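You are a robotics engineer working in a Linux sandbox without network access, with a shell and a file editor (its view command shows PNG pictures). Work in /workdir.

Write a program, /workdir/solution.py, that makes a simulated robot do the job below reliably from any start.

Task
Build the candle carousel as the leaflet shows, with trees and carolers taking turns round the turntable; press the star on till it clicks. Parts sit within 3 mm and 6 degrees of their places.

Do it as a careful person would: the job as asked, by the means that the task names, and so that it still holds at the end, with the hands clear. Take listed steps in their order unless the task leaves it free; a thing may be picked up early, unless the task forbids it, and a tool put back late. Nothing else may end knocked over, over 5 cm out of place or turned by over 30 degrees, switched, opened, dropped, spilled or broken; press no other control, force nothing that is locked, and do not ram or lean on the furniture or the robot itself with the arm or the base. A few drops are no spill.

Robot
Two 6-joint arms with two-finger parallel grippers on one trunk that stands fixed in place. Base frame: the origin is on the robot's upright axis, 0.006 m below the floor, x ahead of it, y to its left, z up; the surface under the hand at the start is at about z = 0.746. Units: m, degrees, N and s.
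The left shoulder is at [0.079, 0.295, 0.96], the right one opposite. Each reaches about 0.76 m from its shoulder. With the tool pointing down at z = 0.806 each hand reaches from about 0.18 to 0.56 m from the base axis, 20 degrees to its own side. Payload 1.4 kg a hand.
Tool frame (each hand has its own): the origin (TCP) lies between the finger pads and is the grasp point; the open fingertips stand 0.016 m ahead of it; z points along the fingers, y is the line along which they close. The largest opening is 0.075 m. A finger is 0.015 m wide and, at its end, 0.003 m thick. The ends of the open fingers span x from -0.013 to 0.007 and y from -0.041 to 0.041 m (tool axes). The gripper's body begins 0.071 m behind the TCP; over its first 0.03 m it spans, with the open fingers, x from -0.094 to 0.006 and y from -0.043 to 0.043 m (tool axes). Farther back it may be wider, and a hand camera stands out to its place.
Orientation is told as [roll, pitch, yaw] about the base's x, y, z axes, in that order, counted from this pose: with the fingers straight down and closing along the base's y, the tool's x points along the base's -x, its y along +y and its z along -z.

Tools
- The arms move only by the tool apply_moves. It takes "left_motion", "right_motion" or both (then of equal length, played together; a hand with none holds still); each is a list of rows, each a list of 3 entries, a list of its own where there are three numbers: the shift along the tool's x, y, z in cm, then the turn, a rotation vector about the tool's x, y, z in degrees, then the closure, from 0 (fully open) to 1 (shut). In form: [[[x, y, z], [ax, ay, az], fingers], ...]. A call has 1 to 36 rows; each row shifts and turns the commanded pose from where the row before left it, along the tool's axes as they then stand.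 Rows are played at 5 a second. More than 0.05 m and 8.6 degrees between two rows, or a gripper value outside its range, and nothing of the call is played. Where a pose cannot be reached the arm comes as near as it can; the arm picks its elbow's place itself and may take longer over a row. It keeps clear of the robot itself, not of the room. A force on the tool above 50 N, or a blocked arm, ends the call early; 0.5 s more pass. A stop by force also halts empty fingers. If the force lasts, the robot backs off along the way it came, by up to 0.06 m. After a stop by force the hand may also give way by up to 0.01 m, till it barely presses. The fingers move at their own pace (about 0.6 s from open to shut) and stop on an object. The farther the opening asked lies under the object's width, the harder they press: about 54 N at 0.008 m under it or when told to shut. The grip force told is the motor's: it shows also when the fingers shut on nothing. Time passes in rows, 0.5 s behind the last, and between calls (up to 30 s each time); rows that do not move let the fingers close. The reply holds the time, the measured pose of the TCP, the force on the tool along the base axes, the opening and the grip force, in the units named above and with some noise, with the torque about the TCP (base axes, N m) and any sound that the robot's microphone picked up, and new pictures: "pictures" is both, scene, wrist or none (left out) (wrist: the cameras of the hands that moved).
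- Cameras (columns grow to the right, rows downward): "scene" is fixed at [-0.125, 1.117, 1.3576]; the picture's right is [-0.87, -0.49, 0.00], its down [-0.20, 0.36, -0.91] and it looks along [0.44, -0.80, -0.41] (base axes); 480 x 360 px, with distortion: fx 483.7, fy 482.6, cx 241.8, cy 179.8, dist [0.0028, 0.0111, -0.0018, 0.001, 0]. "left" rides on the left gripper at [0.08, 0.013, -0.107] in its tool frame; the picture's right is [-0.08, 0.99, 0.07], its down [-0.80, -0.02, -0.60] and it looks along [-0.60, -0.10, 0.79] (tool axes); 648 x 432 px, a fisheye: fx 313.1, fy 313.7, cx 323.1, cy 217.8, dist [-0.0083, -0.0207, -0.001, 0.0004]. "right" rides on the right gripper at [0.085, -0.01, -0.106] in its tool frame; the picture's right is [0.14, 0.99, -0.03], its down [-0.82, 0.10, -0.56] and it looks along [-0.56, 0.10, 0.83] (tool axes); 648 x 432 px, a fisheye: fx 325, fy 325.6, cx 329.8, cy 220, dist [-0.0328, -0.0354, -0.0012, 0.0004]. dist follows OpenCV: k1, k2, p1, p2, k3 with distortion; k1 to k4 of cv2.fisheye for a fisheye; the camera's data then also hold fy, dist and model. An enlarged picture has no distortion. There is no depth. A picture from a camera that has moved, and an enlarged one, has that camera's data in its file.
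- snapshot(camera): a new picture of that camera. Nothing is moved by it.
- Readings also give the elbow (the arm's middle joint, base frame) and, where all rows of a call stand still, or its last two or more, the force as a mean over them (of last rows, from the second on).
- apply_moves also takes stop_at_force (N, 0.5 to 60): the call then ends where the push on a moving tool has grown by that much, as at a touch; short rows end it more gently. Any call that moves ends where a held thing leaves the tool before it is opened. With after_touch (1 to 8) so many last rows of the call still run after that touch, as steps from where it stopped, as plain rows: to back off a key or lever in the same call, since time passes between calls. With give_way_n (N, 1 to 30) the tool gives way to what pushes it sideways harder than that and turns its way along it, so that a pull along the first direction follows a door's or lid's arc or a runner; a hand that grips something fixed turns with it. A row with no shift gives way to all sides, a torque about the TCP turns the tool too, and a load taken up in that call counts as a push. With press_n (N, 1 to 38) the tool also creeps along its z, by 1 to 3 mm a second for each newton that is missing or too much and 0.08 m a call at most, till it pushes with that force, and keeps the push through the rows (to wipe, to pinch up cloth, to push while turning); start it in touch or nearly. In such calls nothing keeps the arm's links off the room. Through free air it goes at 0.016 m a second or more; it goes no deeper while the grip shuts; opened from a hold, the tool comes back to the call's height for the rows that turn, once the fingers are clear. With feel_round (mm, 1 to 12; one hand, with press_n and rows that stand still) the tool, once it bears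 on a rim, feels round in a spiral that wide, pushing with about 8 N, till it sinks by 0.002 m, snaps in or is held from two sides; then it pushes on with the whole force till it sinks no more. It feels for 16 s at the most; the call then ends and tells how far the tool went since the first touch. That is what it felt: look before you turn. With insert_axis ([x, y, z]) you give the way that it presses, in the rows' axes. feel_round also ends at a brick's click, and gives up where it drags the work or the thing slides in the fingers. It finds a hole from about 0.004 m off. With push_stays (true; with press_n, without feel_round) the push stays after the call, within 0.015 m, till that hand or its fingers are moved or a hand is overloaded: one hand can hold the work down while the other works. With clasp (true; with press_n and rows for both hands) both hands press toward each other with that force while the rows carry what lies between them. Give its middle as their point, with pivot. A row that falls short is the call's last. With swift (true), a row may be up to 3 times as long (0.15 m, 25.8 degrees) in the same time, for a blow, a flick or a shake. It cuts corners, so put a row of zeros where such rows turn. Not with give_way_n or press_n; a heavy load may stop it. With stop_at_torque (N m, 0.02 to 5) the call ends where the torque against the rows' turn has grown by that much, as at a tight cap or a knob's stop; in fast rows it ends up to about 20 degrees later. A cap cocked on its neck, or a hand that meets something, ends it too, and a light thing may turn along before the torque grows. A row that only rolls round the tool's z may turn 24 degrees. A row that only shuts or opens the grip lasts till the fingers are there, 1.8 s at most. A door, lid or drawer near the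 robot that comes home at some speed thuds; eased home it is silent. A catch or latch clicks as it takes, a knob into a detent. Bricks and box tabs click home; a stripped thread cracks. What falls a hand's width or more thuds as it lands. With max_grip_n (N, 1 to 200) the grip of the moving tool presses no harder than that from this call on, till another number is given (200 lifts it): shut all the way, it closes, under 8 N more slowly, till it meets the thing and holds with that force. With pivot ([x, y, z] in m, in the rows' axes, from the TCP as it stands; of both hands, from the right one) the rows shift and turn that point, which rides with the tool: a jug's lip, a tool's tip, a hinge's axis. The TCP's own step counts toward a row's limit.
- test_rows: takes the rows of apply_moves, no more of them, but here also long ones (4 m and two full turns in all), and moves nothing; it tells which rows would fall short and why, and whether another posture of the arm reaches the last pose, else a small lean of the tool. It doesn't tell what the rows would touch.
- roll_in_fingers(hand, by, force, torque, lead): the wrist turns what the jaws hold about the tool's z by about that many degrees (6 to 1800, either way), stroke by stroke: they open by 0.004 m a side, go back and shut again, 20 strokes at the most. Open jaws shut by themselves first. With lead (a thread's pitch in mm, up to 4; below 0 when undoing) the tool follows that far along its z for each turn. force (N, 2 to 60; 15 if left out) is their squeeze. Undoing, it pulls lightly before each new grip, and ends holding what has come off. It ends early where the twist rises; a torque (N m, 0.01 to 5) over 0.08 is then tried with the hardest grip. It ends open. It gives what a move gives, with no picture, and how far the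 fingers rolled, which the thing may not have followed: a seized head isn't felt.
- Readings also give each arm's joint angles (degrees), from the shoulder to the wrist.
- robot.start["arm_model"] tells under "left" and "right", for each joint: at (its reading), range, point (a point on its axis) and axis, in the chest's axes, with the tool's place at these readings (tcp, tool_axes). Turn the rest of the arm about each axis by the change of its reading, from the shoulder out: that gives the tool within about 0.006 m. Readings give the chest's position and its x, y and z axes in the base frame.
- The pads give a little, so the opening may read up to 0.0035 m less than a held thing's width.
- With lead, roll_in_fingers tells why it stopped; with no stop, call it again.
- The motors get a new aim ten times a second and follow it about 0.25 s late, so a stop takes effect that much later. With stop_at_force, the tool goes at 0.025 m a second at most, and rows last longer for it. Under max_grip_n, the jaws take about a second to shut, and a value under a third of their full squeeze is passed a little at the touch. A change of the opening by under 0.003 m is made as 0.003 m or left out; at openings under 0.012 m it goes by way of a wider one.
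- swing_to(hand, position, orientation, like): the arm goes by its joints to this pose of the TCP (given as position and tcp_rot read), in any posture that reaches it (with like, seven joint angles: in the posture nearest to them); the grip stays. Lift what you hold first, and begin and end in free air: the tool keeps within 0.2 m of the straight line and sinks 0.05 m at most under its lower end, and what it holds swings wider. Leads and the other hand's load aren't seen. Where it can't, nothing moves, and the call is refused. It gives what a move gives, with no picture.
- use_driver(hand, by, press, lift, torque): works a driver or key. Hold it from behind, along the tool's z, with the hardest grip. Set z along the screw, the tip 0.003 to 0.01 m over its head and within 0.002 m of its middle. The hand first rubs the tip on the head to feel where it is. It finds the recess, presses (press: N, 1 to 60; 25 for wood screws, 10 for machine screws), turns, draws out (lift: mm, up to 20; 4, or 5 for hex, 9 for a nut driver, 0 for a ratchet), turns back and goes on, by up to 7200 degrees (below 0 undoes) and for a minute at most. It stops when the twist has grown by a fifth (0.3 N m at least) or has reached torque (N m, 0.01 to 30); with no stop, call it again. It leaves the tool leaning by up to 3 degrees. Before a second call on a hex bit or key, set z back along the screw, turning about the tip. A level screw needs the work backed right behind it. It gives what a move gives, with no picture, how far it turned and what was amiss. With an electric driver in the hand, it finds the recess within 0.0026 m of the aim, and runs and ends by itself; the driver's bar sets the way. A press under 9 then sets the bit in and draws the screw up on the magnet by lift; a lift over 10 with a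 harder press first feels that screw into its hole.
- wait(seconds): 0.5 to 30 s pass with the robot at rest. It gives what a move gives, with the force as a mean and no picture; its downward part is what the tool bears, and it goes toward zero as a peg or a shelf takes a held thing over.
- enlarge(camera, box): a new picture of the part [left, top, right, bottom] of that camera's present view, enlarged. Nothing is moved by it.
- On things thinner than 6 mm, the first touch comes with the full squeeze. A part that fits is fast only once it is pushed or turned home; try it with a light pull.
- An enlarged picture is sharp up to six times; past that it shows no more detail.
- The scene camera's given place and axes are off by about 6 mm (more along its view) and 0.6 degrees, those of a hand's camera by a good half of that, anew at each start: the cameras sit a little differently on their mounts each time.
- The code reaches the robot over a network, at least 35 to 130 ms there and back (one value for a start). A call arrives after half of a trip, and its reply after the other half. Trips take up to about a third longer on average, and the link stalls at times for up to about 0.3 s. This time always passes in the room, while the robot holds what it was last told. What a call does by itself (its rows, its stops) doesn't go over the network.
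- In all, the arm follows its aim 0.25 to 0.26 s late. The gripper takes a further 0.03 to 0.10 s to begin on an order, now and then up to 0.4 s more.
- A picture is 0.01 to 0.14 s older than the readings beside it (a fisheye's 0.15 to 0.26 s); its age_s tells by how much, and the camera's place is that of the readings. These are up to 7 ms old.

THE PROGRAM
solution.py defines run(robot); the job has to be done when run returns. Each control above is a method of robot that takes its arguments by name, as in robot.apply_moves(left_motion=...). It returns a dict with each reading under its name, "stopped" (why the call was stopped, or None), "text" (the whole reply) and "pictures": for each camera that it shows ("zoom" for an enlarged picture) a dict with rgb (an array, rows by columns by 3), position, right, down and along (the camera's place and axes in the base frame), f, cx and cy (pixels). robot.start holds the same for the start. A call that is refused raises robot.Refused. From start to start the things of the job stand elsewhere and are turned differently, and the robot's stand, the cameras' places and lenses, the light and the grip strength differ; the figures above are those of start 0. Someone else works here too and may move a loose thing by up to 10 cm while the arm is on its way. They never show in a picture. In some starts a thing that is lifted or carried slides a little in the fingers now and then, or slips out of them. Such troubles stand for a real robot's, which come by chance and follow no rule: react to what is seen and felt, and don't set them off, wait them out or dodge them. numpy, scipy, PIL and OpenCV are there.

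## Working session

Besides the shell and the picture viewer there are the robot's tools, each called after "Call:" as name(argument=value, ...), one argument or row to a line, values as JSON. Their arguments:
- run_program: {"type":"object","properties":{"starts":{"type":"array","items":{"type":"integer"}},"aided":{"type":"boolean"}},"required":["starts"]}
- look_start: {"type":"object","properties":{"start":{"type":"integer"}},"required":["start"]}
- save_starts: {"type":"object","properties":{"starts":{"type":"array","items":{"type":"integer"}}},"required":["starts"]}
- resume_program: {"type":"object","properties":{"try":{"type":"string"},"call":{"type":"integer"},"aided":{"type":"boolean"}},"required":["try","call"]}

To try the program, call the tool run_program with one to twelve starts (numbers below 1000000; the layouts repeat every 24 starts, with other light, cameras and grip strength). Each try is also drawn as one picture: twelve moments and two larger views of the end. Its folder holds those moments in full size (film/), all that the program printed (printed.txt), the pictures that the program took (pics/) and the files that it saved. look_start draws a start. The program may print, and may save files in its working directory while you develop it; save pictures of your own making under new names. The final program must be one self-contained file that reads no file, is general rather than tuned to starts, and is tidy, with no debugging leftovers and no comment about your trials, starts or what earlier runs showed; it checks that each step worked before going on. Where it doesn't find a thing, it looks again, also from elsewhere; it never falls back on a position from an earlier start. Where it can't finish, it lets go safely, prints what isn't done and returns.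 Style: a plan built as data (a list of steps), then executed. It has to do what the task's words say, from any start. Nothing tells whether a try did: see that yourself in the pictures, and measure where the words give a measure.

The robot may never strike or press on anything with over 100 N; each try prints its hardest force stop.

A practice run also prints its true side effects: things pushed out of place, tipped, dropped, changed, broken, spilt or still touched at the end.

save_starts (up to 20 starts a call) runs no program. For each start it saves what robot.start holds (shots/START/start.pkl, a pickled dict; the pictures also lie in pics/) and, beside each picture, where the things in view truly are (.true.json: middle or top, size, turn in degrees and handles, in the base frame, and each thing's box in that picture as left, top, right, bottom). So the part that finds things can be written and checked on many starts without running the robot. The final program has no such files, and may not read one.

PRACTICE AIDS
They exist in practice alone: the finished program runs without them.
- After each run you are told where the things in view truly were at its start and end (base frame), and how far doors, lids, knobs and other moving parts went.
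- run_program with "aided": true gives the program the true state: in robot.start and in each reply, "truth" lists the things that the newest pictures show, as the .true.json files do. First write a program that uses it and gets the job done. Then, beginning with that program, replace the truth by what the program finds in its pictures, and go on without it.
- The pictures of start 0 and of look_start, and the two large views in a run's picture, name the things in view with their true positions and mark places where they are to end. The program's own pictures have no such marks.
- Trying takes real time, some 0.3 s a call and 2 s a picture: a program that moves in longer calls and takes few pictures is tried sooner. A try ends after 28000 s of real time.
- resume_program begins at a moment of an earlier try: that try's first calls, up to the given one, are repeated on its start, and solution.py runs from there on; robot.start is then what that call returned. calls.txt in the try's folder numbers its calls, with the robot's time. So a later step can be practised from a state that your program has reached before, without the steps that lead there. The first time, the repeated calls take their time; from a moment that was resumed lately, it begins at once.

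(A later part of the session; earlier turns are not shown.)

View /tmp/m.png

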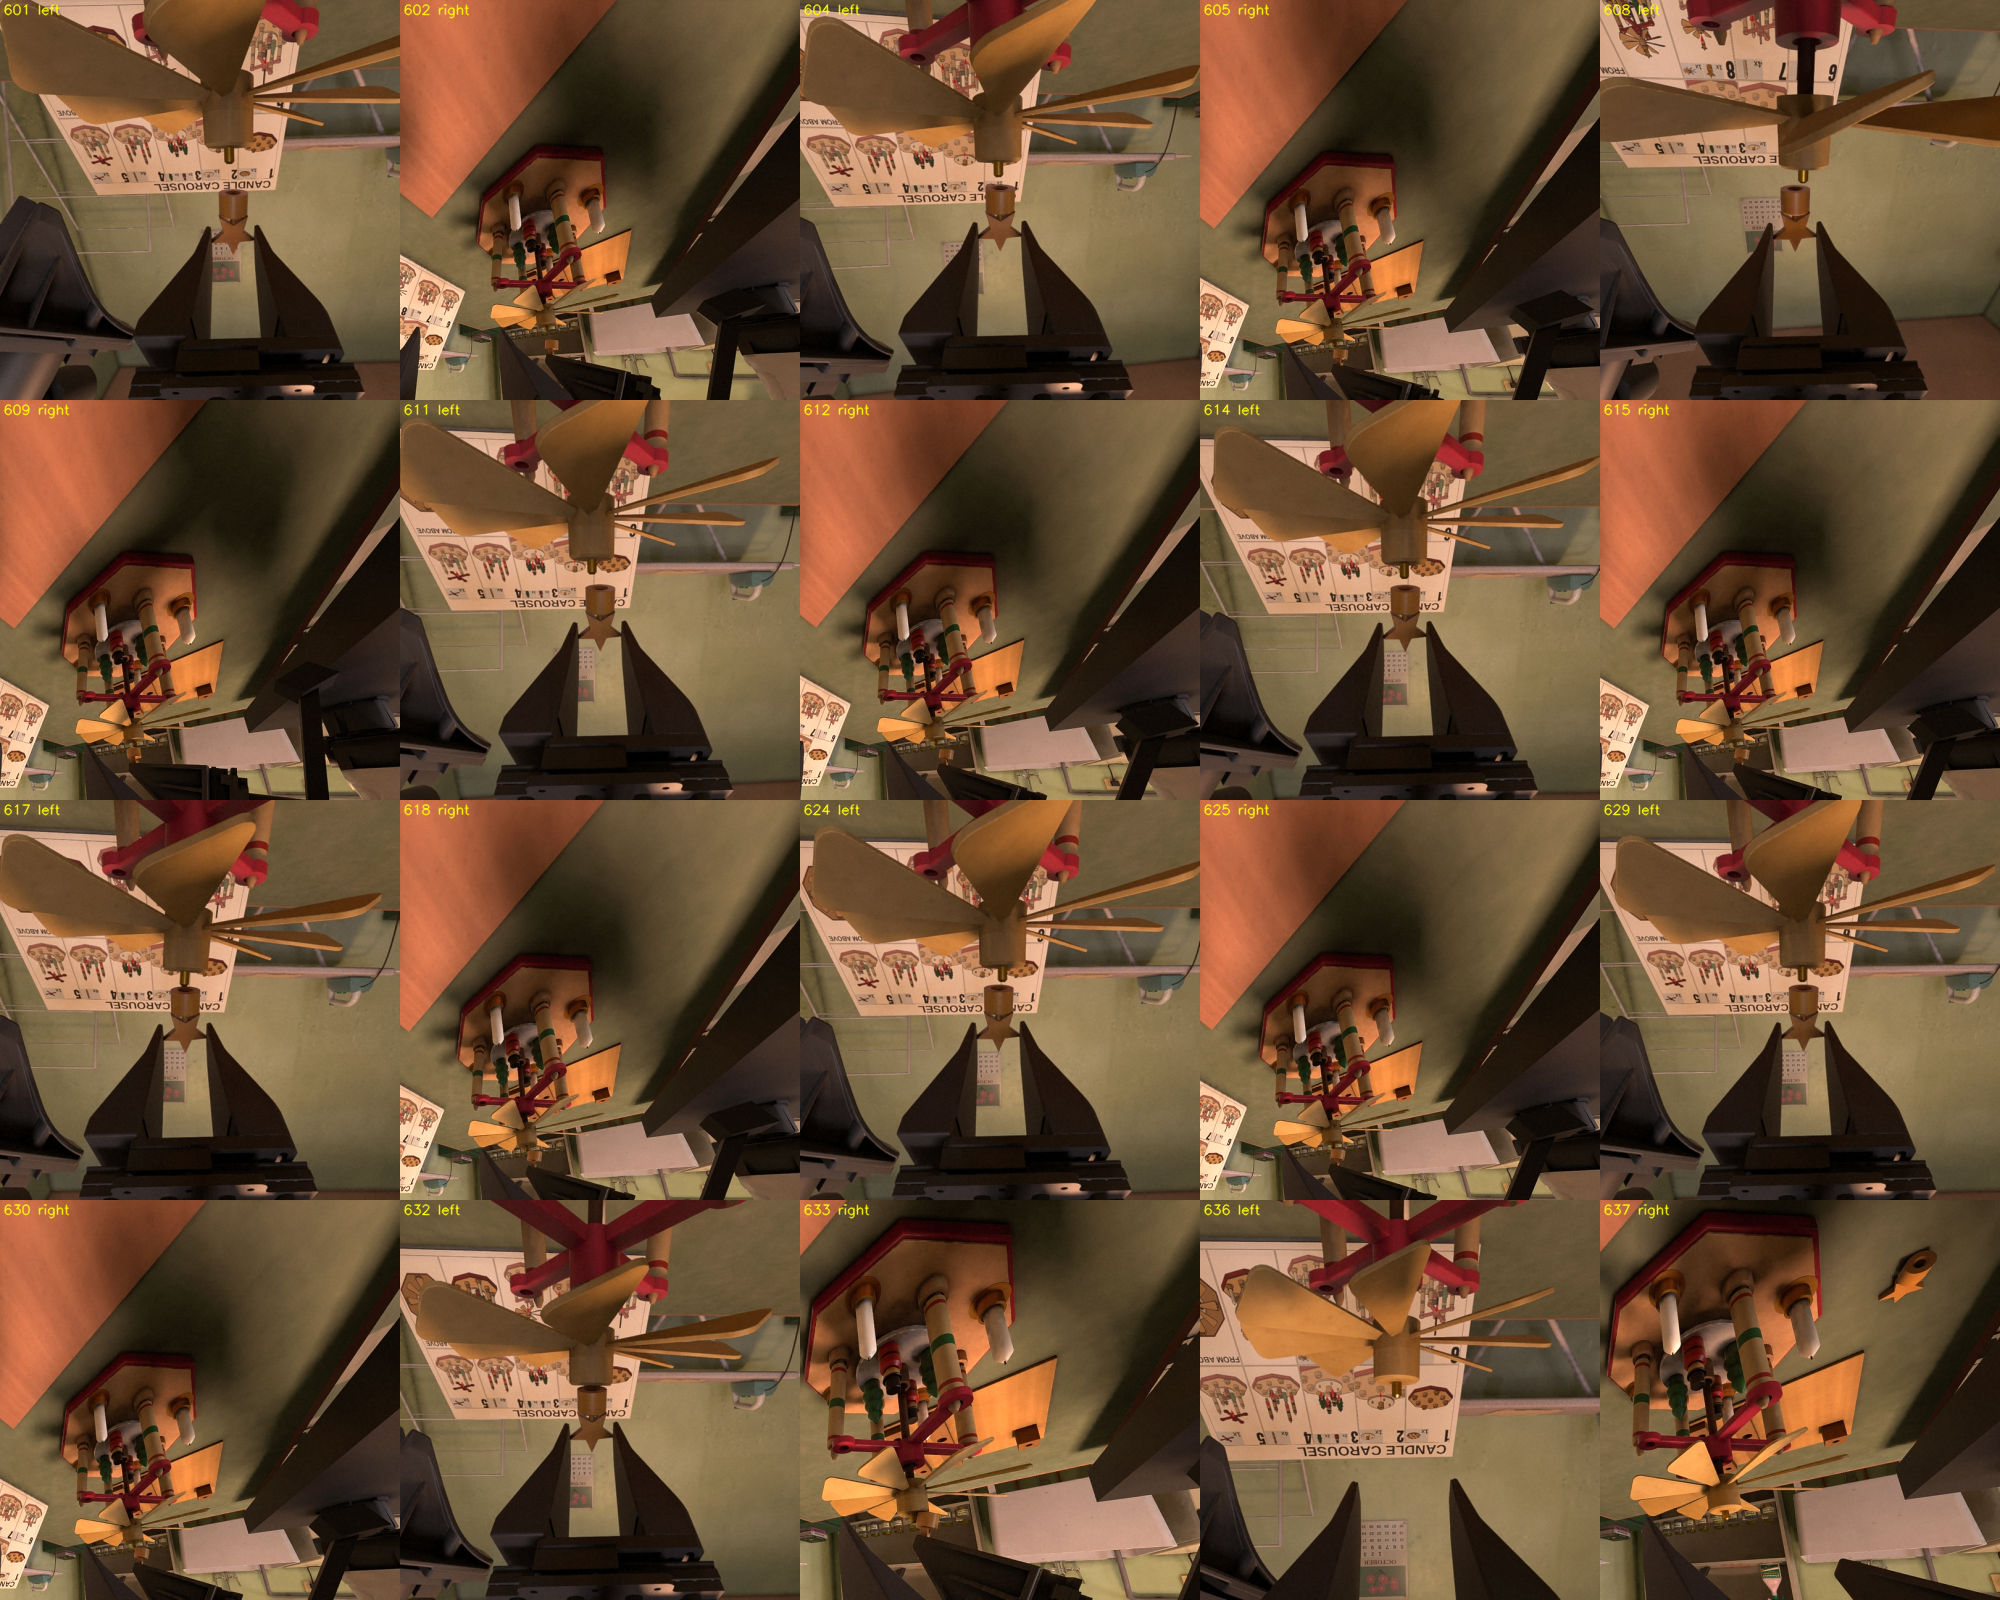

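```bash
cd /workdir && ls && wc -l src/* && cat src/j_handling.py
```

```text
dev
frozen
pics
runs
shots
solution.py
src
start0
   136 src/a_geometry.py
    52 src/b_arm.py
   234 src/c_shapes.py
   148 src/d_kit.py
   349 src/e_pictures.py
   243 src/f_arms.py
   194 src/g_finding.py
   206 src/h_planning.py
   344 src/i_bench.py
   567 src/j_handling.py
    66 src/k_plan.py
  2539 total


# ---------------------------------------------------------------- handling the parts

HOVER = 22
AWKWARD = 6.0


class NoGrip(Trouble):
    """Seen from close by, a part cannot be gripped as planned."""


@dataclass(eq=False)
class Seat:
    """Where a part belongs: at a place (mm) on another one.

    gates: the heights (mm) over it at which the part meets a hole or pin; period: the turn between the ways round
    that are right; lean: by how much the part may lean there.
    """
    kind: Kind
    on: Kind
    at: np.ndarray
    gates: tuple
    period: float = 0.0
    lean: float = 6 * DEG


@dataclass
class Move:
    """A way to take a part to a goal, with what it was planned for; grip is the tool's pose in the part's frame."""
    cost: float = np.inf
    arm: Arm = None
    part: Body = None
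    grips: Grips = None
    goal: np.ndarray = None
    rise: float = 0.0
    spacing: float = 0.0
    grip: np.ndarray = None


def cheapest(moves):
    return min(moves, key=lambda move: move.cost, default=Move())


def levelling(part):
    """The spin that makes the y axis of a lying part level."""
    return spun(wrap(np.arctan2(part.world[2, 1], part.world[2, 0]), np.pi) * lies(part.world))


def play_of(part):
    """The leeway of a part in its seat."""
    shift, lean = {TURNTABLE: (0.4, 1), SPINDLE: (0.6, 0.5), FAN: (0.8, 2), CROSS: (0.7, 0.4)}.get(part.kind, (0.5, 1))
    spin = 0 if not part.kind.period else 0.7 if part.kind is CROSS else 4
    return leeway(part, shift * MM, np.array([lean, lean, spin]) * DEG)


class Builder(Bench):
    """Picks up parts and puts them in their seats."""

    def __init__(self, robot):
        super().__init__(robot)
        self.tried = []

    def bearer(self, seat):
        return next(thing for thing in self.built() if thing.kind is seat.on)

    def pose_of(self, seat):
        return pose(self.bearer(seat).point(seat.at), self.base.world[:3, :3])

    def plan_move(self, arm, part, grips, goal, rise=35 * MM, spacing=360 * DEG, near=None):
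        """The best way for an arm to take a part to a pose, or to one spun from it by a multiple of spacing."""
        space, alike, level = self.space(arm, [part], alone=True), spins_apart(spacing), levelling(part)
        there = grips.costs_at(space, goal @ level, rise)[:, alike]
        costs, tools = grips.costs + there.min(2), part.world @ level @ grips.tools
        costs = costs + grips.costs_at(space, part.world @ level, 40 * MM, np.isfinite(costs))
        for hand, tool in self.tried[:None if near is None else -1]:
            costs += 3 * (hand == arm.hand) * ramp(np.abs((tools - tool) * [1, 1, 1, 15]).max((-1, -2)), 0.7, 0)
        if near is not None:
            costs += 1.5 * np.minimum(np.abs((tools - near)[..., :3, :3]).max((-1, -2)), 0.6)
        style, spin = np.unravel_index(costs.argmin(), costs.shape)
        goal = goal @ spun(SPINS[alike[spin, there[style, spin].argmin()]] - SPINS[spin])
        return Move(costs[style, spin], arm, part, grips, goal, rise, spacing, level @ grips.tools[style, spin])

    def approach(self, move):
        """Bring the open hand round a part, looking on the way; gives the move as it is then."""
        def room(depths):
            """How far the fingers stay from the other things and the robot, at these depths behind the grip."""
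            balls, tools = finger_balls(round(opening / MM)), tool @ pose(np.outer(depths, -UP))
            others = Space(arm, 0, [thing for thing in self.things if thing is not part])
            return min(*others.gaps(place(tools, balls[:, :3]), balls[:, 3]),
                       *Space(arm, 0, [SHELF]).clearance(arm.solve(tools)[0], opening))

        arm, part, too_dear = move.arm, move.part, move.cost + BRUSH_COST
        opening, stand_off = move.grips.width + FINGER_ROOM, move.grips.hold.stand_off
        self.tried.append((arm.hand, part.world @ move.grip))
        for _ in range(3):
            tool = part.world @ move.grip
            arm.asked_opening = np.clip(opening + 2 * room([stand_off]) - 12 * MM, opening, WIDEST)
            self.travel_with_priority(arm, arm.solve(np.array([tool @ pose(-stand_off * UP), tool]))[0])
            self.look_at(arm, part)
            move = self.plan_move(arm, part, move.grips, move.goal, move.rise, move.spacing, near=tool)
            if move.cost > too_dear:
                raise NoGrip(f"there is no room to grip the {part.kind.name}")
            change = twist_between(tool, part.world @ move.grip)
            if norm(change[:2]) < 18 * MM and norm(change[3:]) < 20 * DEG:
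                break
        else:
            raise NoGrip(f"no grip on the {part.kind.name} stays good")
        tool = part.world @ move.grip
        arm.asked_opening = opening + np.clip(room(np.arange(0, 50, 8) * MM) - 5 * MM, -3 * MM, 12 * MM)
        self.advance(move)
        return move

    def advance(self, move):
        """Take the hand straight to its grip. If the fingertips land early, a lying part is that much nearer."""
        arm, part, stand_off = move.arm, move.part, move.grips.hold.stand_off
        nearer = unit(place(arm.tool.world, arm.mount[:3, 3]) - part.middle)
        for depth, tolerance in ((0.65 * stand_off, 1.5 * MM), (14 * MM, 1.5 * MM), (0, MM)):
            station = part.world @ move.grip @ pose(-depth * UP)
            arm.glide(station)
            first = twist_between(arm.tool.world, station)  # dev
            if lies(part.world) and not depth:
                shift = np.clip(arm.tool.position[2] - station[2, 3] - 1.5 * MM, 0, 8 * MM) * nearer
                part.world, station = shifted(part.world, shift), shifted(station, shift)
                if norm(shift) > 2 * MM:
                    arm.glide(station @ pose(-14 * MM * UP))
                    arm.home_in(station @ pose(-14 * MM * UP), tolerance=1.5 * MM, tries=2)
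                    arm.glide(station)
            arm.home_in(station, tolerance=tolerance, tries=2)
            note(" approach", first / UNITS, twist_between(arm.tool.world, station) / UNITS, "open", arm.opening / MM)
            if arm.miss(station, (0, 0, 0)) > 5 * MM:
                arm.glide(part.world @ move.grip @ pose(-stand_off * UP))
                raise Trouble(f"the hand did not get to the {part.kind.name}")

    def close_on(self, move):
        """Grip the part; if it is lying, the fingertips rest lightly on the top under it meanwhile."""
        arm, part, hold, width = move.arm, move.part, move.grips.hold, move.grips.width
        was = arm.tool.world  # dev
        arm.set_fingers(max(width - 12 * MM, 0), TOUCH * lies(part.world))
        note(" closed", arm.opening / MM, "of", width / MM, twist_between(was, arm.tool.world) / UNITS, arm.force)
        if not -7.5 * MM < arm.opening - width < 5 * MM or arm.opening < 1.5 * MM:
            self.let_go(arm, width)
            raise Trouble(f"the fingers missed the {part.kind.name}")
        part.ride_on(arm.tool)
        core = part.local @ pose(hold.heights[0] * MM * self.scale * UP) @ pitched(90 * DEG * hold.endwise)
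        arm.held, axis = part, core[:3, 2]
        held_at = place(core, UP * (axis @ -core[:3, 3]))
        squared = pose(held_at * [1, 0, 1], turn_onto(axis, unit(axis * [1, 0, 1])))
        part.local = arm.grasp = squared @ pose(-held_at) @ part.local

    def let_go(self, arm, width, stand_off=Hold.stand_off):
        """Open the fingers a little and draw them back."""
        if arm.held:
            arm.held.ride_on(None)
            arm.held = None
        arm.set_fingers(width + FINGER_ROOM)
        arm.glide(arm.tool.world @ pose(-stand_off * UP), 0.08)

    def tool_for(self, arm, goal):
        return goal @ inverse(arm.held.local)

    def pick_up(self, move):
        move = self.approach(move)
        self.close_on(move)
        move.arm.glide(shifted(move.arm.tool.world, 42 * MM * UP), 0.07)
        return move

    def watch(self, worker, poses):
        """Have the other hand's camera look from aside at the held part's coming poses; tells whether it can."""
        def rate(outlook, _):
            way, own = outlook.camera.position - middle, place(tools[0], worker.mount[:3, 3]) - middle
            crossing = abs(np.cross(unit(way * [1, 1, 0]), unit(own * [1, 1, 0]))[2])
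            seen = np.split(outlook.shows(np.concatenate(groups), blockers), np.cumsum([len(g) for g in groups[:-1]]))
            foot, whole, base = (each.mean() for each in seen)
            sight = 4 * (foot + whole) * (0.4 + 0.6 * crossing) + 3 * base
            return sight - 4 * norm(way) - 2 * abs(unit(way)[2] - 0.55)

        part, tools = worker.held, self.tool_for(worker, poses)
        middle = (2 * poses[:, :3, 3].mean(0) + self.base.position) / 3 + 15 * MM * UP
        groups = [place(poses, ring_of(5, 0.009)).reshape(-1, 3), place(poses, part.skeleton()[:16]).reshape(-1, 3),
                  self.base.point(np.r_[SOCKETS, CUPS, octagon(100)] + 33 * UP)]
        postures = worker.solve(np.r_[tools, tools[-1:] @ pose(-Hold.stand_off * UP)])[0]
        blockers = [thing for thing in self.things if thing.kind in KIT and thing is not part]
        blockers.append(worker.bulk(postures[0]))
        with suppress(NoWay):
            self.take_view(self.other(worker), middle, (0.21, 0.27, 0.34, 0.42), rate, worker.sweep(postures))
            return True
        return False

    def sight_build(self, arms, focus):
        """Pictures from these hands of the build round some points; the hands' places are learnt from them."""
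        for seat, part in self.seated.items():
            ideal = turned_like(self.pose_of(seat), part.world, 0)
            part.world = nudged(part.world, 0.3 * twist_between(part.world, ideal) * (part.kind is not STAR))
        built, pictures = self.built(), []
        marks = np.concatenate([place(thing.world, thing.skeleton()) for thing in built])
        for arm in arms:
            seen = marks[arm.outlook(arm.tool).shows(marks, [self.other(arm).bulk()])]
            if len(seen) > 8:
                nearest = seen[np.argsort(norm(seen - focus.mean(0)))[:max(70, len(marks) // 2)]]
                pictures.append(self.picture(arm, np.r_[focus, nearest]))
        before = [arm.tool.world for arm in self.arms]  # dev
        loose = {picture.camera.parent: leeway(picture.camera.parent, 3 * MM, 0.7 * DEG) for picture in pictures}
        loose.update({thing: play_of(thing) for thing in built[1:]})
        fit = Fit(pictures, built, loose, self.things)
        for picture in pictures:
            fit.seek(picture, built, 14 * MM)
        fit.settle(4 * MM, 3 * MM, 2 * MM, 1.2 * MM, 0.8 * MM)
        note("  build", len(pictures), fit.support(*built), [twist_between(b, a.tool.world) / UNITS for a, b in zip(self.arms, before)])
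        if pictures and fit.support(*built) < 0.35:
            fit.undo()
            raise Trouble("the base is not where it was")
        for arm in arms:
            arm.trust_tool()
        return fit

    def sight_load(self, arm):
        """See how the held part sits in the fingers and over the build."""
        part, trials = arm.held, []
        wobble, axis = (3 * DEG, heading(0.0)) if part.kind is STAR else (0.7 * DEG, UP)
        pictures = self.sight_build([arm, self.other(arm)], part.hull()).pictures
        if not any(picture.camera.parent is arm.tool for picture in pictures):
            fit = Fit(pictures, [part], {arm.tool: leeway(arm.tool, 4 * MM, 0.5 * DEG)}, self.things)
            for picture in pictures:
                fit.seek(picture, [part], 12 * MM).settle(4 * MM, 3 * MM, 2 * MM, MM)
            arm.trust_tool()
            pictures.insert(0, self.picture(arm, part.hull()))
        was = part.local  # dev
        slips = itertools.product((0, -8, 8, -17, 17, -28, 28), (0, -8, 8, -16, 16) if part.kind.period else (0,))
        pivot = part.kind.holds[0].heights[0] * MM * UP
        for (swing, spin), reach in [((0, 0), 6 * MM)] + [(slip, 16 * MM) for slip in sorted(slips, key=norm)[:25]]:
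            part.local = pitched(swing * DEG) @ arm.grasp @ pose(pivot, turn(spin * DEG * axis)) @ pose(-pivot)
            twists = leeway(part, (reach / 3, 0.6 * MM, reach / 3), (wobble, 4.4 * reach, wobble),
                            arm.tool.position, arm.tool.world[:3, :3])
            if part.kind.period:
                twists = np.c_[twists, leeway(part, 0, (0, 0, 4 * DEG))]
            fit = Fit(pictures, [part], {part: twists}, self.things)
            for picture in pictures:
                fit.seek(picture, [part], reach)
            fit.settle(4 * MM, 3 * MM, 2 * MM, 1.4 * MM, MM, 0.7 * MM)
            doubt = 0.04 * bool(trials) + 0.3 * max(lean_of(inverse(arm.grasp) @ part.local) - 4 * DEG, 0)
            trials.append((fit.support(part) - doubt, part.local))
            if trials[-1][0] > 0.42 + 0.4 * part.kind.contrast:
                break
        support, part.local = max(trials, key=lambda trial: trial[0])
        note("  load", [t[0] for t in trials], twist_between(was, part.local) / UNITS)
        if support < 0.65 * part.kind.contrast:
            part.local = arm.grasp
            raise Trouble(f"the {part.kind.name} is not seen in the fingers")
        if norm(place(part.local, part.corners) - place(arm.grasp, part.corners)).max() > 5 * MM:
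            arm.grasp = part.local

    def key_points(self, part):
        """Points of a held part, in the tool's frame, that have to be in the right place."""
        radius = {CROSS: 50, BASE: 40, STAR: 0}.get(part.kind, 12 * bool(part.kind.period))
        return place(part.local, np.r_[ring_of(4, radius), [30 * UP]] * MM)

    def bring(self, arm, goal, tolerance=MM, tries=3, speed=0.05):
        """Take the held part straight to a pose."""
        if arm.solve(self.tool_for(arm, goal))[1] < -0.05:
            raise NoWay(f"the {arm.held.kind.name} sits too far askew in the fingers")
        arm.glide(self.tool_for(arm, goal), speed)
        first = twist_between(arm.held.world, goal)  # dev
        arm.home_in(self.tool_for(arm, goal), self.key_points(arm.held), tolerance, tries)
        note(" bring", first / UNITS, twist_between(arm.held.world, goal) / UNITS, arm.force)

    def line_up(self, arm, goal):
        """Bring the held part to the pose that goal() gives, and look till it is seen there."""
        for _ in range(4):
            self.bring(arm, goal())
            self.sight_load(arm)
            note(" lined up", twist_between(arm.held.world, goal()) / UNITS)
            if arm.miss(self.tool_for(arm, goal()), self.key_points(arm.held)) < 1.6 * MM:
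                return

    def pass_gate(self, arm, over, gate, stop):
< truncated lines 298-318 >
...:3])

        arm = move.arm
        poses = np.array([over(seat.gates[0] + HOVER), over(seat.gates[-1])])
        watched = self.watch(arm, poses)
        self.sight_build([self.other(arm)] * watched, poses[:, :3, 3])
        if self.travel_with_priority(arm, arm.solve(self.tool_for(arm, poses))[0]) or not watched:
            self.watch(arm, poses)
        self.sight_load(arm)
        for gate in seat.gates:
            self.pass_gate(arm, over, gate, -2 if gate == seat.gates[-1] else gate - 14)
        self.let_go(arm, move.grips.width)

    def is_seen_seated(self, seat, part):
        """Whether the hands' cameras show a part in its seat; a fit far from it has to be clearly better to count."""
        pictures, trials = self.sight_build(self.arms, part.hull()).pictures, []
        angles = np.array([3, 3, 4 * bool(part.kind.period)]) * DEG
        for shift, sought in ((0.4 * MM, []), (3 * MM, pictures)):
            fit = Fit(pictures, [part], {part: leeway(part, shift, angles)}, self.things)
            for picture in sought:
                fit.seek(picture, [part], 9 * MM)
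            fit.settle(3 * MM, 2 * MM, 1.4 * MM, MM, 0.7 * MM)
            trials.append((fit.support(part) - 0.06 * bool(trials), part.world))
            fit.undo()
        support, seen = max(trials, key=lambda trial: trial[0])
        off = twist_between(turned_like(self.pose_of(seat), seen, seat.period), seen)
        note("SEATED", part.kind.name, off / UNITS, [t[0] for t in trials], "at", self.base.own(seen[:3, 3]) / MM)
        in_place = norm(off[:2]) < 3 * MM and off[2] < 3.5 * MM and norm(off[3:5]) < seat.lean
        if in_place and support > 0.65 * part.kind.contrast:
            part.world = seen
            return True
        return False

    def check_seated(self, seat, part):
        """See that a part that has been let go is in its seat; in doubt, look from elsewhere too."""
        part.ride_on(None)
        self.seated.pop(seat, None)
        views = [arm.outlook(arm.tool) for arm in self.arms]
        while not self.is_seen_seated(seat, part):
            if len(views) > 3:
                raise Trouble(f"the {part.kind.name} does not sit in its place")
            note("SECOND LOOK")
            self.look_closer(part, views)
        part.ride_on(self.bearer(seat))
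        self.seated[seat] = part

    def move_to_seat(self, parts, seat):
        moves = []
        for arm, part, (rank, hold) in itertools.product(self.arms, parts, enumerate(seat.kind.holds)):
            if not hold.endwise:
                grips, rise = grips_for(seat.kind, hold, self.scale), (seat.gates[0] + HOVER) * MM
                move = self.plan_move(arm, part, grips, self.pose_of(seat), rise, seat.period)
                moves.append(replace(move, cost=move.cost + 1.5 * rank))
        return cheapest(moves)

    def next_move(self, seats):
        """The seat to fill next and the move that fills it: strays on the base go first, far seats, and easy moves."""
        parts = [part for part in self.loose() if any(part.kind is seat.kind for seat in seats)]
        if not parts:
            raise Trouble(f"the {seats[0].kind.name} was not found")
        parts = [part for part in parts if norm((part.middle - self.base.position)[:2]) < 0.11] or parts
        seats, options = [seat for seat in seats if any(part.kind is seat.kind for part in parts)], []
        for seat in sorted(seats, key=lambda each: -norm(self.pose_of(each)[:3, 3] - SHOULDER["left"])):
            options.append((seat, self.move_to_seat([part for part in parts if part.kind is seat.kind], seat)))
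            if options[-1][1].cost < AWKWARD:
                break
        return min(options, key=lambda option: option[1].cost)

    def lay_anew(self, move):
        move = self.pick_up(move)
        self.put_down(move.arm, move.goal @ move.grip @ move.part.local, move.grips.width)

    def put_in(self, move, seat):
        move = self.pick_up(move)
        self.insert(move, seat)
        move.part.world = turned_like(self.pose_of(seat), move.part.world, 0)
        self.check_seated(seat, move.part)
        self.tried = []

    def fill(self, *seats):
        """Put a part in each of these seats."""
        for _ in range(3 * len(seats) + 4):
            empty = [seat for seat in seats if seat not in self.seated]
            if not empty:
                return
            seat, move = self.next_move(empty)
            checkpoint(self)
            detour = self.plan_detour(move.part, seat) if move.cost > AWKWARD else Move()
            with suppress(NoGrip):
                if detour.cost < move.cost:
                    note("STAGE", seat.kind.name, detour.arm.hand, detour.cost, "for", move.cost, "hold", detour.grips.hold.heights)
                    self.lay_anew(detour)
                elif move.cost < np.inf:
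                    note("MOVE", seat.kind.name, seat.at, move.arm.hand, move.cost, "tilt", np.arccos(-move.grip[2, 2]) / DEG, move.grips.hold.heights)
                    self.put_in(move, seat)
                else:
                    break
        raise Trouble(f"no hand can take the {seat.kind.name} to its place")

    def handy_place(self):
        """The free place for the base that is best for both hands to work at."""
        spots = place(self.base.world, np.c_[tuple(grid(np.arange(-17, 1) * 0.01, np.arange(-12, 13) * 0.005, [0]))])
        left, right = (norm((spots - SHOULDER[hand])[:, :2]) for hand in HANDS)
        costs = np.maximum(np.minimum(left, right), 0.43) + 0.5 * np.maximum(left, 0.47)
        parts = np.concatenate([place(thing.world, thing.skeleton()) for thing in self.things[1:]])
        for points, weight in ((self.boards, 0.001), (parts, 0.03)):
            points = np.c_[points[:, :2], np.full(len(points), self.table + 5 * MM)]
            for k, shift in enumerate(spots - self.base.position):
                gaps = self.base.solids[0].distance(self.base.own(points - shift))
                costs[k] += weight * (ramp(gaps, 22 * MM, 0) ** 2).sum()
        shifts = spots - self.base.position
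        return shifts[np.argmin(costs + 0.1 * norm(shifts) + 0.02 * (norm(shifts) > MM))]

    def set_out_base(self):
        """Lift the base by its bearing to where both hands reach all of it."""
        shift = np.zeros(3) if self.seated else self.handy_place()
        note("BASE", self.base.position * 1000, shift / MM)
        if norm(shift) < MM:
            return
        checkpoint(self)
        goal, grips = shifted(self.base.world, shift), grips_for(BASE, BASE.holds[0], self.scale)
        move = cheapest(self.plan_move(arm, self.base, grips, goal) for arm in self.arms)
        if move.cost == np.inf:
            raise Trouble("no hand can take the base")
        arm = move.arm
        note("MOVE base", arm.hand, move.cost, "tilt", np.arccos(-move.grip[2, 2]) / DEG)
        move = self.approach(move)
        start = self.base.world
        self.close_on(move)
        arm.bear(BASE_WEIGHT * UP, self.base.position)
        self.bring(arm, shifted(start, 12 * MM * UP), 3 * MM, 1, 0.03)
        self.bring(arm, shifted(goal, 12 * MM * UP), tries=0)
        self.bring(arm, shifted(goal, -3 * MM * UP), tries=0, speed=0.02)
        self.let_go(arm, grips.width)
        self.find_base_again()
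        note("BASE at", twist_between(goal, self.base.world) / UNITS)

    def inspect(self):
        """See from two sides whether the parts are still in their seats, and forget those that are not."""
        middle = np.mean([thing.middle for thing in self.built()], 0)
        for arm in self.arms:
            with suppress(NoWay):
                self.view_from_elsewhere(arm, middle, [])
        fit = self.sight_build(self.arms, np.concatenate([thing.hull() for thing in self.built()]))
        note("INSPECT", [(part.kind.name, fit.support(part), fit.misses(part)) for part in self.seated.values()])
        gone = [part for part in self.seated.values() if fit.misses(part)]
        for seat, part in list(self.seated.items()):
            if part in gone or part.parent in gone:
                gone.append(self.seated.pop(seat))
                part.ride_on(None)
        return not gone

    def empty_hands(self):
        for arm in self.arms:
            if arm.held and arm.opening > arm.asked_opening + 2 * MM:
                self.set_down(arm)
            elif arm.held:
                arm.held.ride_on(None)
                arm.held.world = shifted(arm.held.world, (self.table - arm.held.hull()[:, 2].min()) * UP)
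                arm.held = None
        for arm in self.arms * 2:
            with suppress(NoWay):
                self.stand_by(arm)

    def locate_base(self):
        """Find the base; when it has been found before, see also what is still on it."""
        if not self.calibrated:
            return self.get_bearings()
        self.keep_out[1:] = [Body(None, ROUND_THE_BASE, local=self.base.world)]
        self.find_base_again()
        if self.seated:
            self.inspect()

    def free_spots(self, radius):
        """Places on the bare table or on the rack's board with so much room round them."""
        spots = self.spots(0.03)
        spots = spots[(np.abs(place(inverse(self.zone), spots)[:, :2] + (0.06, 0)) < (0.15, 0.49)).all(1)]
        spots = spots[cdist(spots, self.boards).min(1) > radius]
        for rack in (thing for thing in self.things if thing.kind is RACK):
            spots = np.r_[spots, rack.point(np.c_[tuple(grid((-60, -30), (-70, -35, 0), (6,)))])]
        others = Space(None, 0, [thing for thing in self.things if thing.parent is None] + [SHELF])
        gaps = others.gaps(spots[:, None] + np.r_[ring_of(12, radius), ring_of(6, radius / 2)] + 11 * MM * UP, 0.0)
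        return spots[gaps > 9 * MM]

    def resting(self, part, spot, rotation):
        lowest = (part.corners * part.scale @ rotation.swapaxes(-1, -2))[..., 2].min(-1, keepdims=True)
        return pose(spot - lowest * UP - rotation @ part.own(part.middle) * part.scale * [1, 1, 0], rotation)

    def put_down(self, arm, goal, width):
        """Leave the held part at a pose on a level top."""
        tools = self.tool_for(arm, np.array([shifted(goal, 35 * MM * UP), goal]))
        self.travel_with_priority(arm, arm.solve(tools)[0])
        self.bring(arm, shifted(goal, 8 * MM * UP), 2 * MM, 2)
        self.bring(arm, shifted(goal, -7 * MM * UP), 3 * MM, 0, 0.025)
        self.let_go(arm, width)

    def set_down(self, arm):
        """Leave the held part wherever there is room: standing, else lying, else as the hand can bring it down."""
        part = arm.held
        if part is self.base:
            return self.let_go(arm, arm.opening)
        facing, sizes = spun(-np.arctan2(-part.local[1, 0], part.local[1, 1])), np.ptp(part.corners, axis=0)
        shares = (0, 1, 0.85, 0.7, 0.5, 0.3)[int(part.kind is SPINDLE):] if part.kind.fallen else (0,)
        attitudes = [pitched(np.unique([share, -share]) * part.kind.fallen) @ facing for share in shares]
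        attitudes.append(hand_pose((0, 0, 0), 0.0, np.radians([-25, 0, 25])) @ part.local)
        for leans, margin in itertools.product(attitudes, (0.03, 0.005)):
            spots = self.free_spots(margin + (sizes.max() / 2 if len(leans) > 1 else sizes[:2].max() / 2 + 0.02))
            goals = self.resting(part, spots[:, None], (spun(SPINS)[:, None] @ leans).reshape(-1, 4, 4)[:, :3, :3])
            joints, room = arm.solve(self.tool_for(arm, goals))
            goals, joints = goals[room > 0.15], joints[room > 0.15]
            if len(goals):
                gaps = self.space(arm, alone=True).clearance(joints, arm.opening + FINGER_ROOM, 10 * MM, top=self.table)
                costs = travel_time(joints, arm.joints) - 0.3 * gaps / MM
                for goal in goals[gaps > 0][np.argsort(costs[gaps > 0])[:24:8]]:
                    with suppress(NoWay):
                        return self.put_down(arm, goal, arm.opening)
        raise Trouble(f"there is no place to leave the {part.kind.name}")

    def plan_detour(self, part, seat):
        """A move that lays a part down anew, where it is easier to take to its seat; its cost is that of both moves."""
        spots = self.free_spots(0.015 + np.ptp(part.corners, axis=0).max() / 2)
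        spots = spots[peaks(spots, -norm(spots[:, :2] - (0.36, 0.15)), 0.07, 6)]
        index, seconds = self.things.index(part), []
        for spot, frame in itertools.product(spots, spun(SPINS[::2]) @ part.world):
            there = Body(part.kind, part.solids, self.scale, self.resting(part, spot, frame[:3, :3]))
            self.things[index] = there
            seconds.append(self.move_to_seat([there], seat))
        self.things[index], best = part, Move()
        for rank, second in enumerate(sorted(seconds, key=lambda move: move.cost)):
            for arm, hold in itertools.product(self.arms, part.kind.holds):
                if second.cost + (2 if rank < 12 else 20) < best.cost:
                    first = self.plan_move(arm, part, grips_for(part.kind, hold, self.scale), second.part.world)
                    best = cheapest([best, replace(first, cost=first.cost + hold.endwise + second.cost)])
        return best

    def are_filled(self, *seats):
        return all(seat in self.seated for seat in seats)

    def has_clicked(self, seat):
        return seat in self.seated and any(word in arm.heard for arm in self.arms for word in ("click", "snap"))

    def press_star(self, seat):
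        """Pinch the star from above, with the wrist over it, and push it straight down till it clicks."""
        if self.has_clicked(seat):
            return
        star, grips = self.seated[seat], Grips(STAR, PINCH, self.scale, range(-54, 35, 4))
        grips.costs += 600 * (place(grips.tools, WRIST[None])[..., 0, :2] ** 2).sum(-1)
        move = cheapest(self.plan_move(arm, star, grips, star.world) for arm in self.arms)
        if move.cost == np.inf:
            raise Trouble("no hand can press the star")
        arm = move.arm
        checkpoint(self)
        note("PRESS", arm.hand, move.cost, "lever", norm(place(move.grip, WRIST)[:2]) / MM)
        move = self.approach(move)
        arm.set_fingers(0)
        note(" pinched", arm.opening / MM, arm.joints / DEG)
        rest = arm.tool.world
        for force in range(6, 39, 3):
            if arm.opening > 2 * MM and not self.has_clicked(seat):
                arm.bear(-force * UP, star.middle)
                arm.play([arm.motors_for(arm.solve(rest)[0])] * 3)
                note(" press", force, arm.force, twist_between(rest, arm.tool.world) / UNITS, arm.heard)
        arm.bear(0 * UP, star.middle)
        arm.play([arm.motors_for(arm.solve(shifted(rest, -2 * MM * UP))[0])] * 3)
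        self.let_go(arm, grips.width + FINGER_ROOM, PINCH.stand_off)
        if not self.has_clicked(seat):
            self.check_seated(seat, star)

    def approve(self):
        if not self.inspect():
            raise Trouble("a part has left its seat")
```

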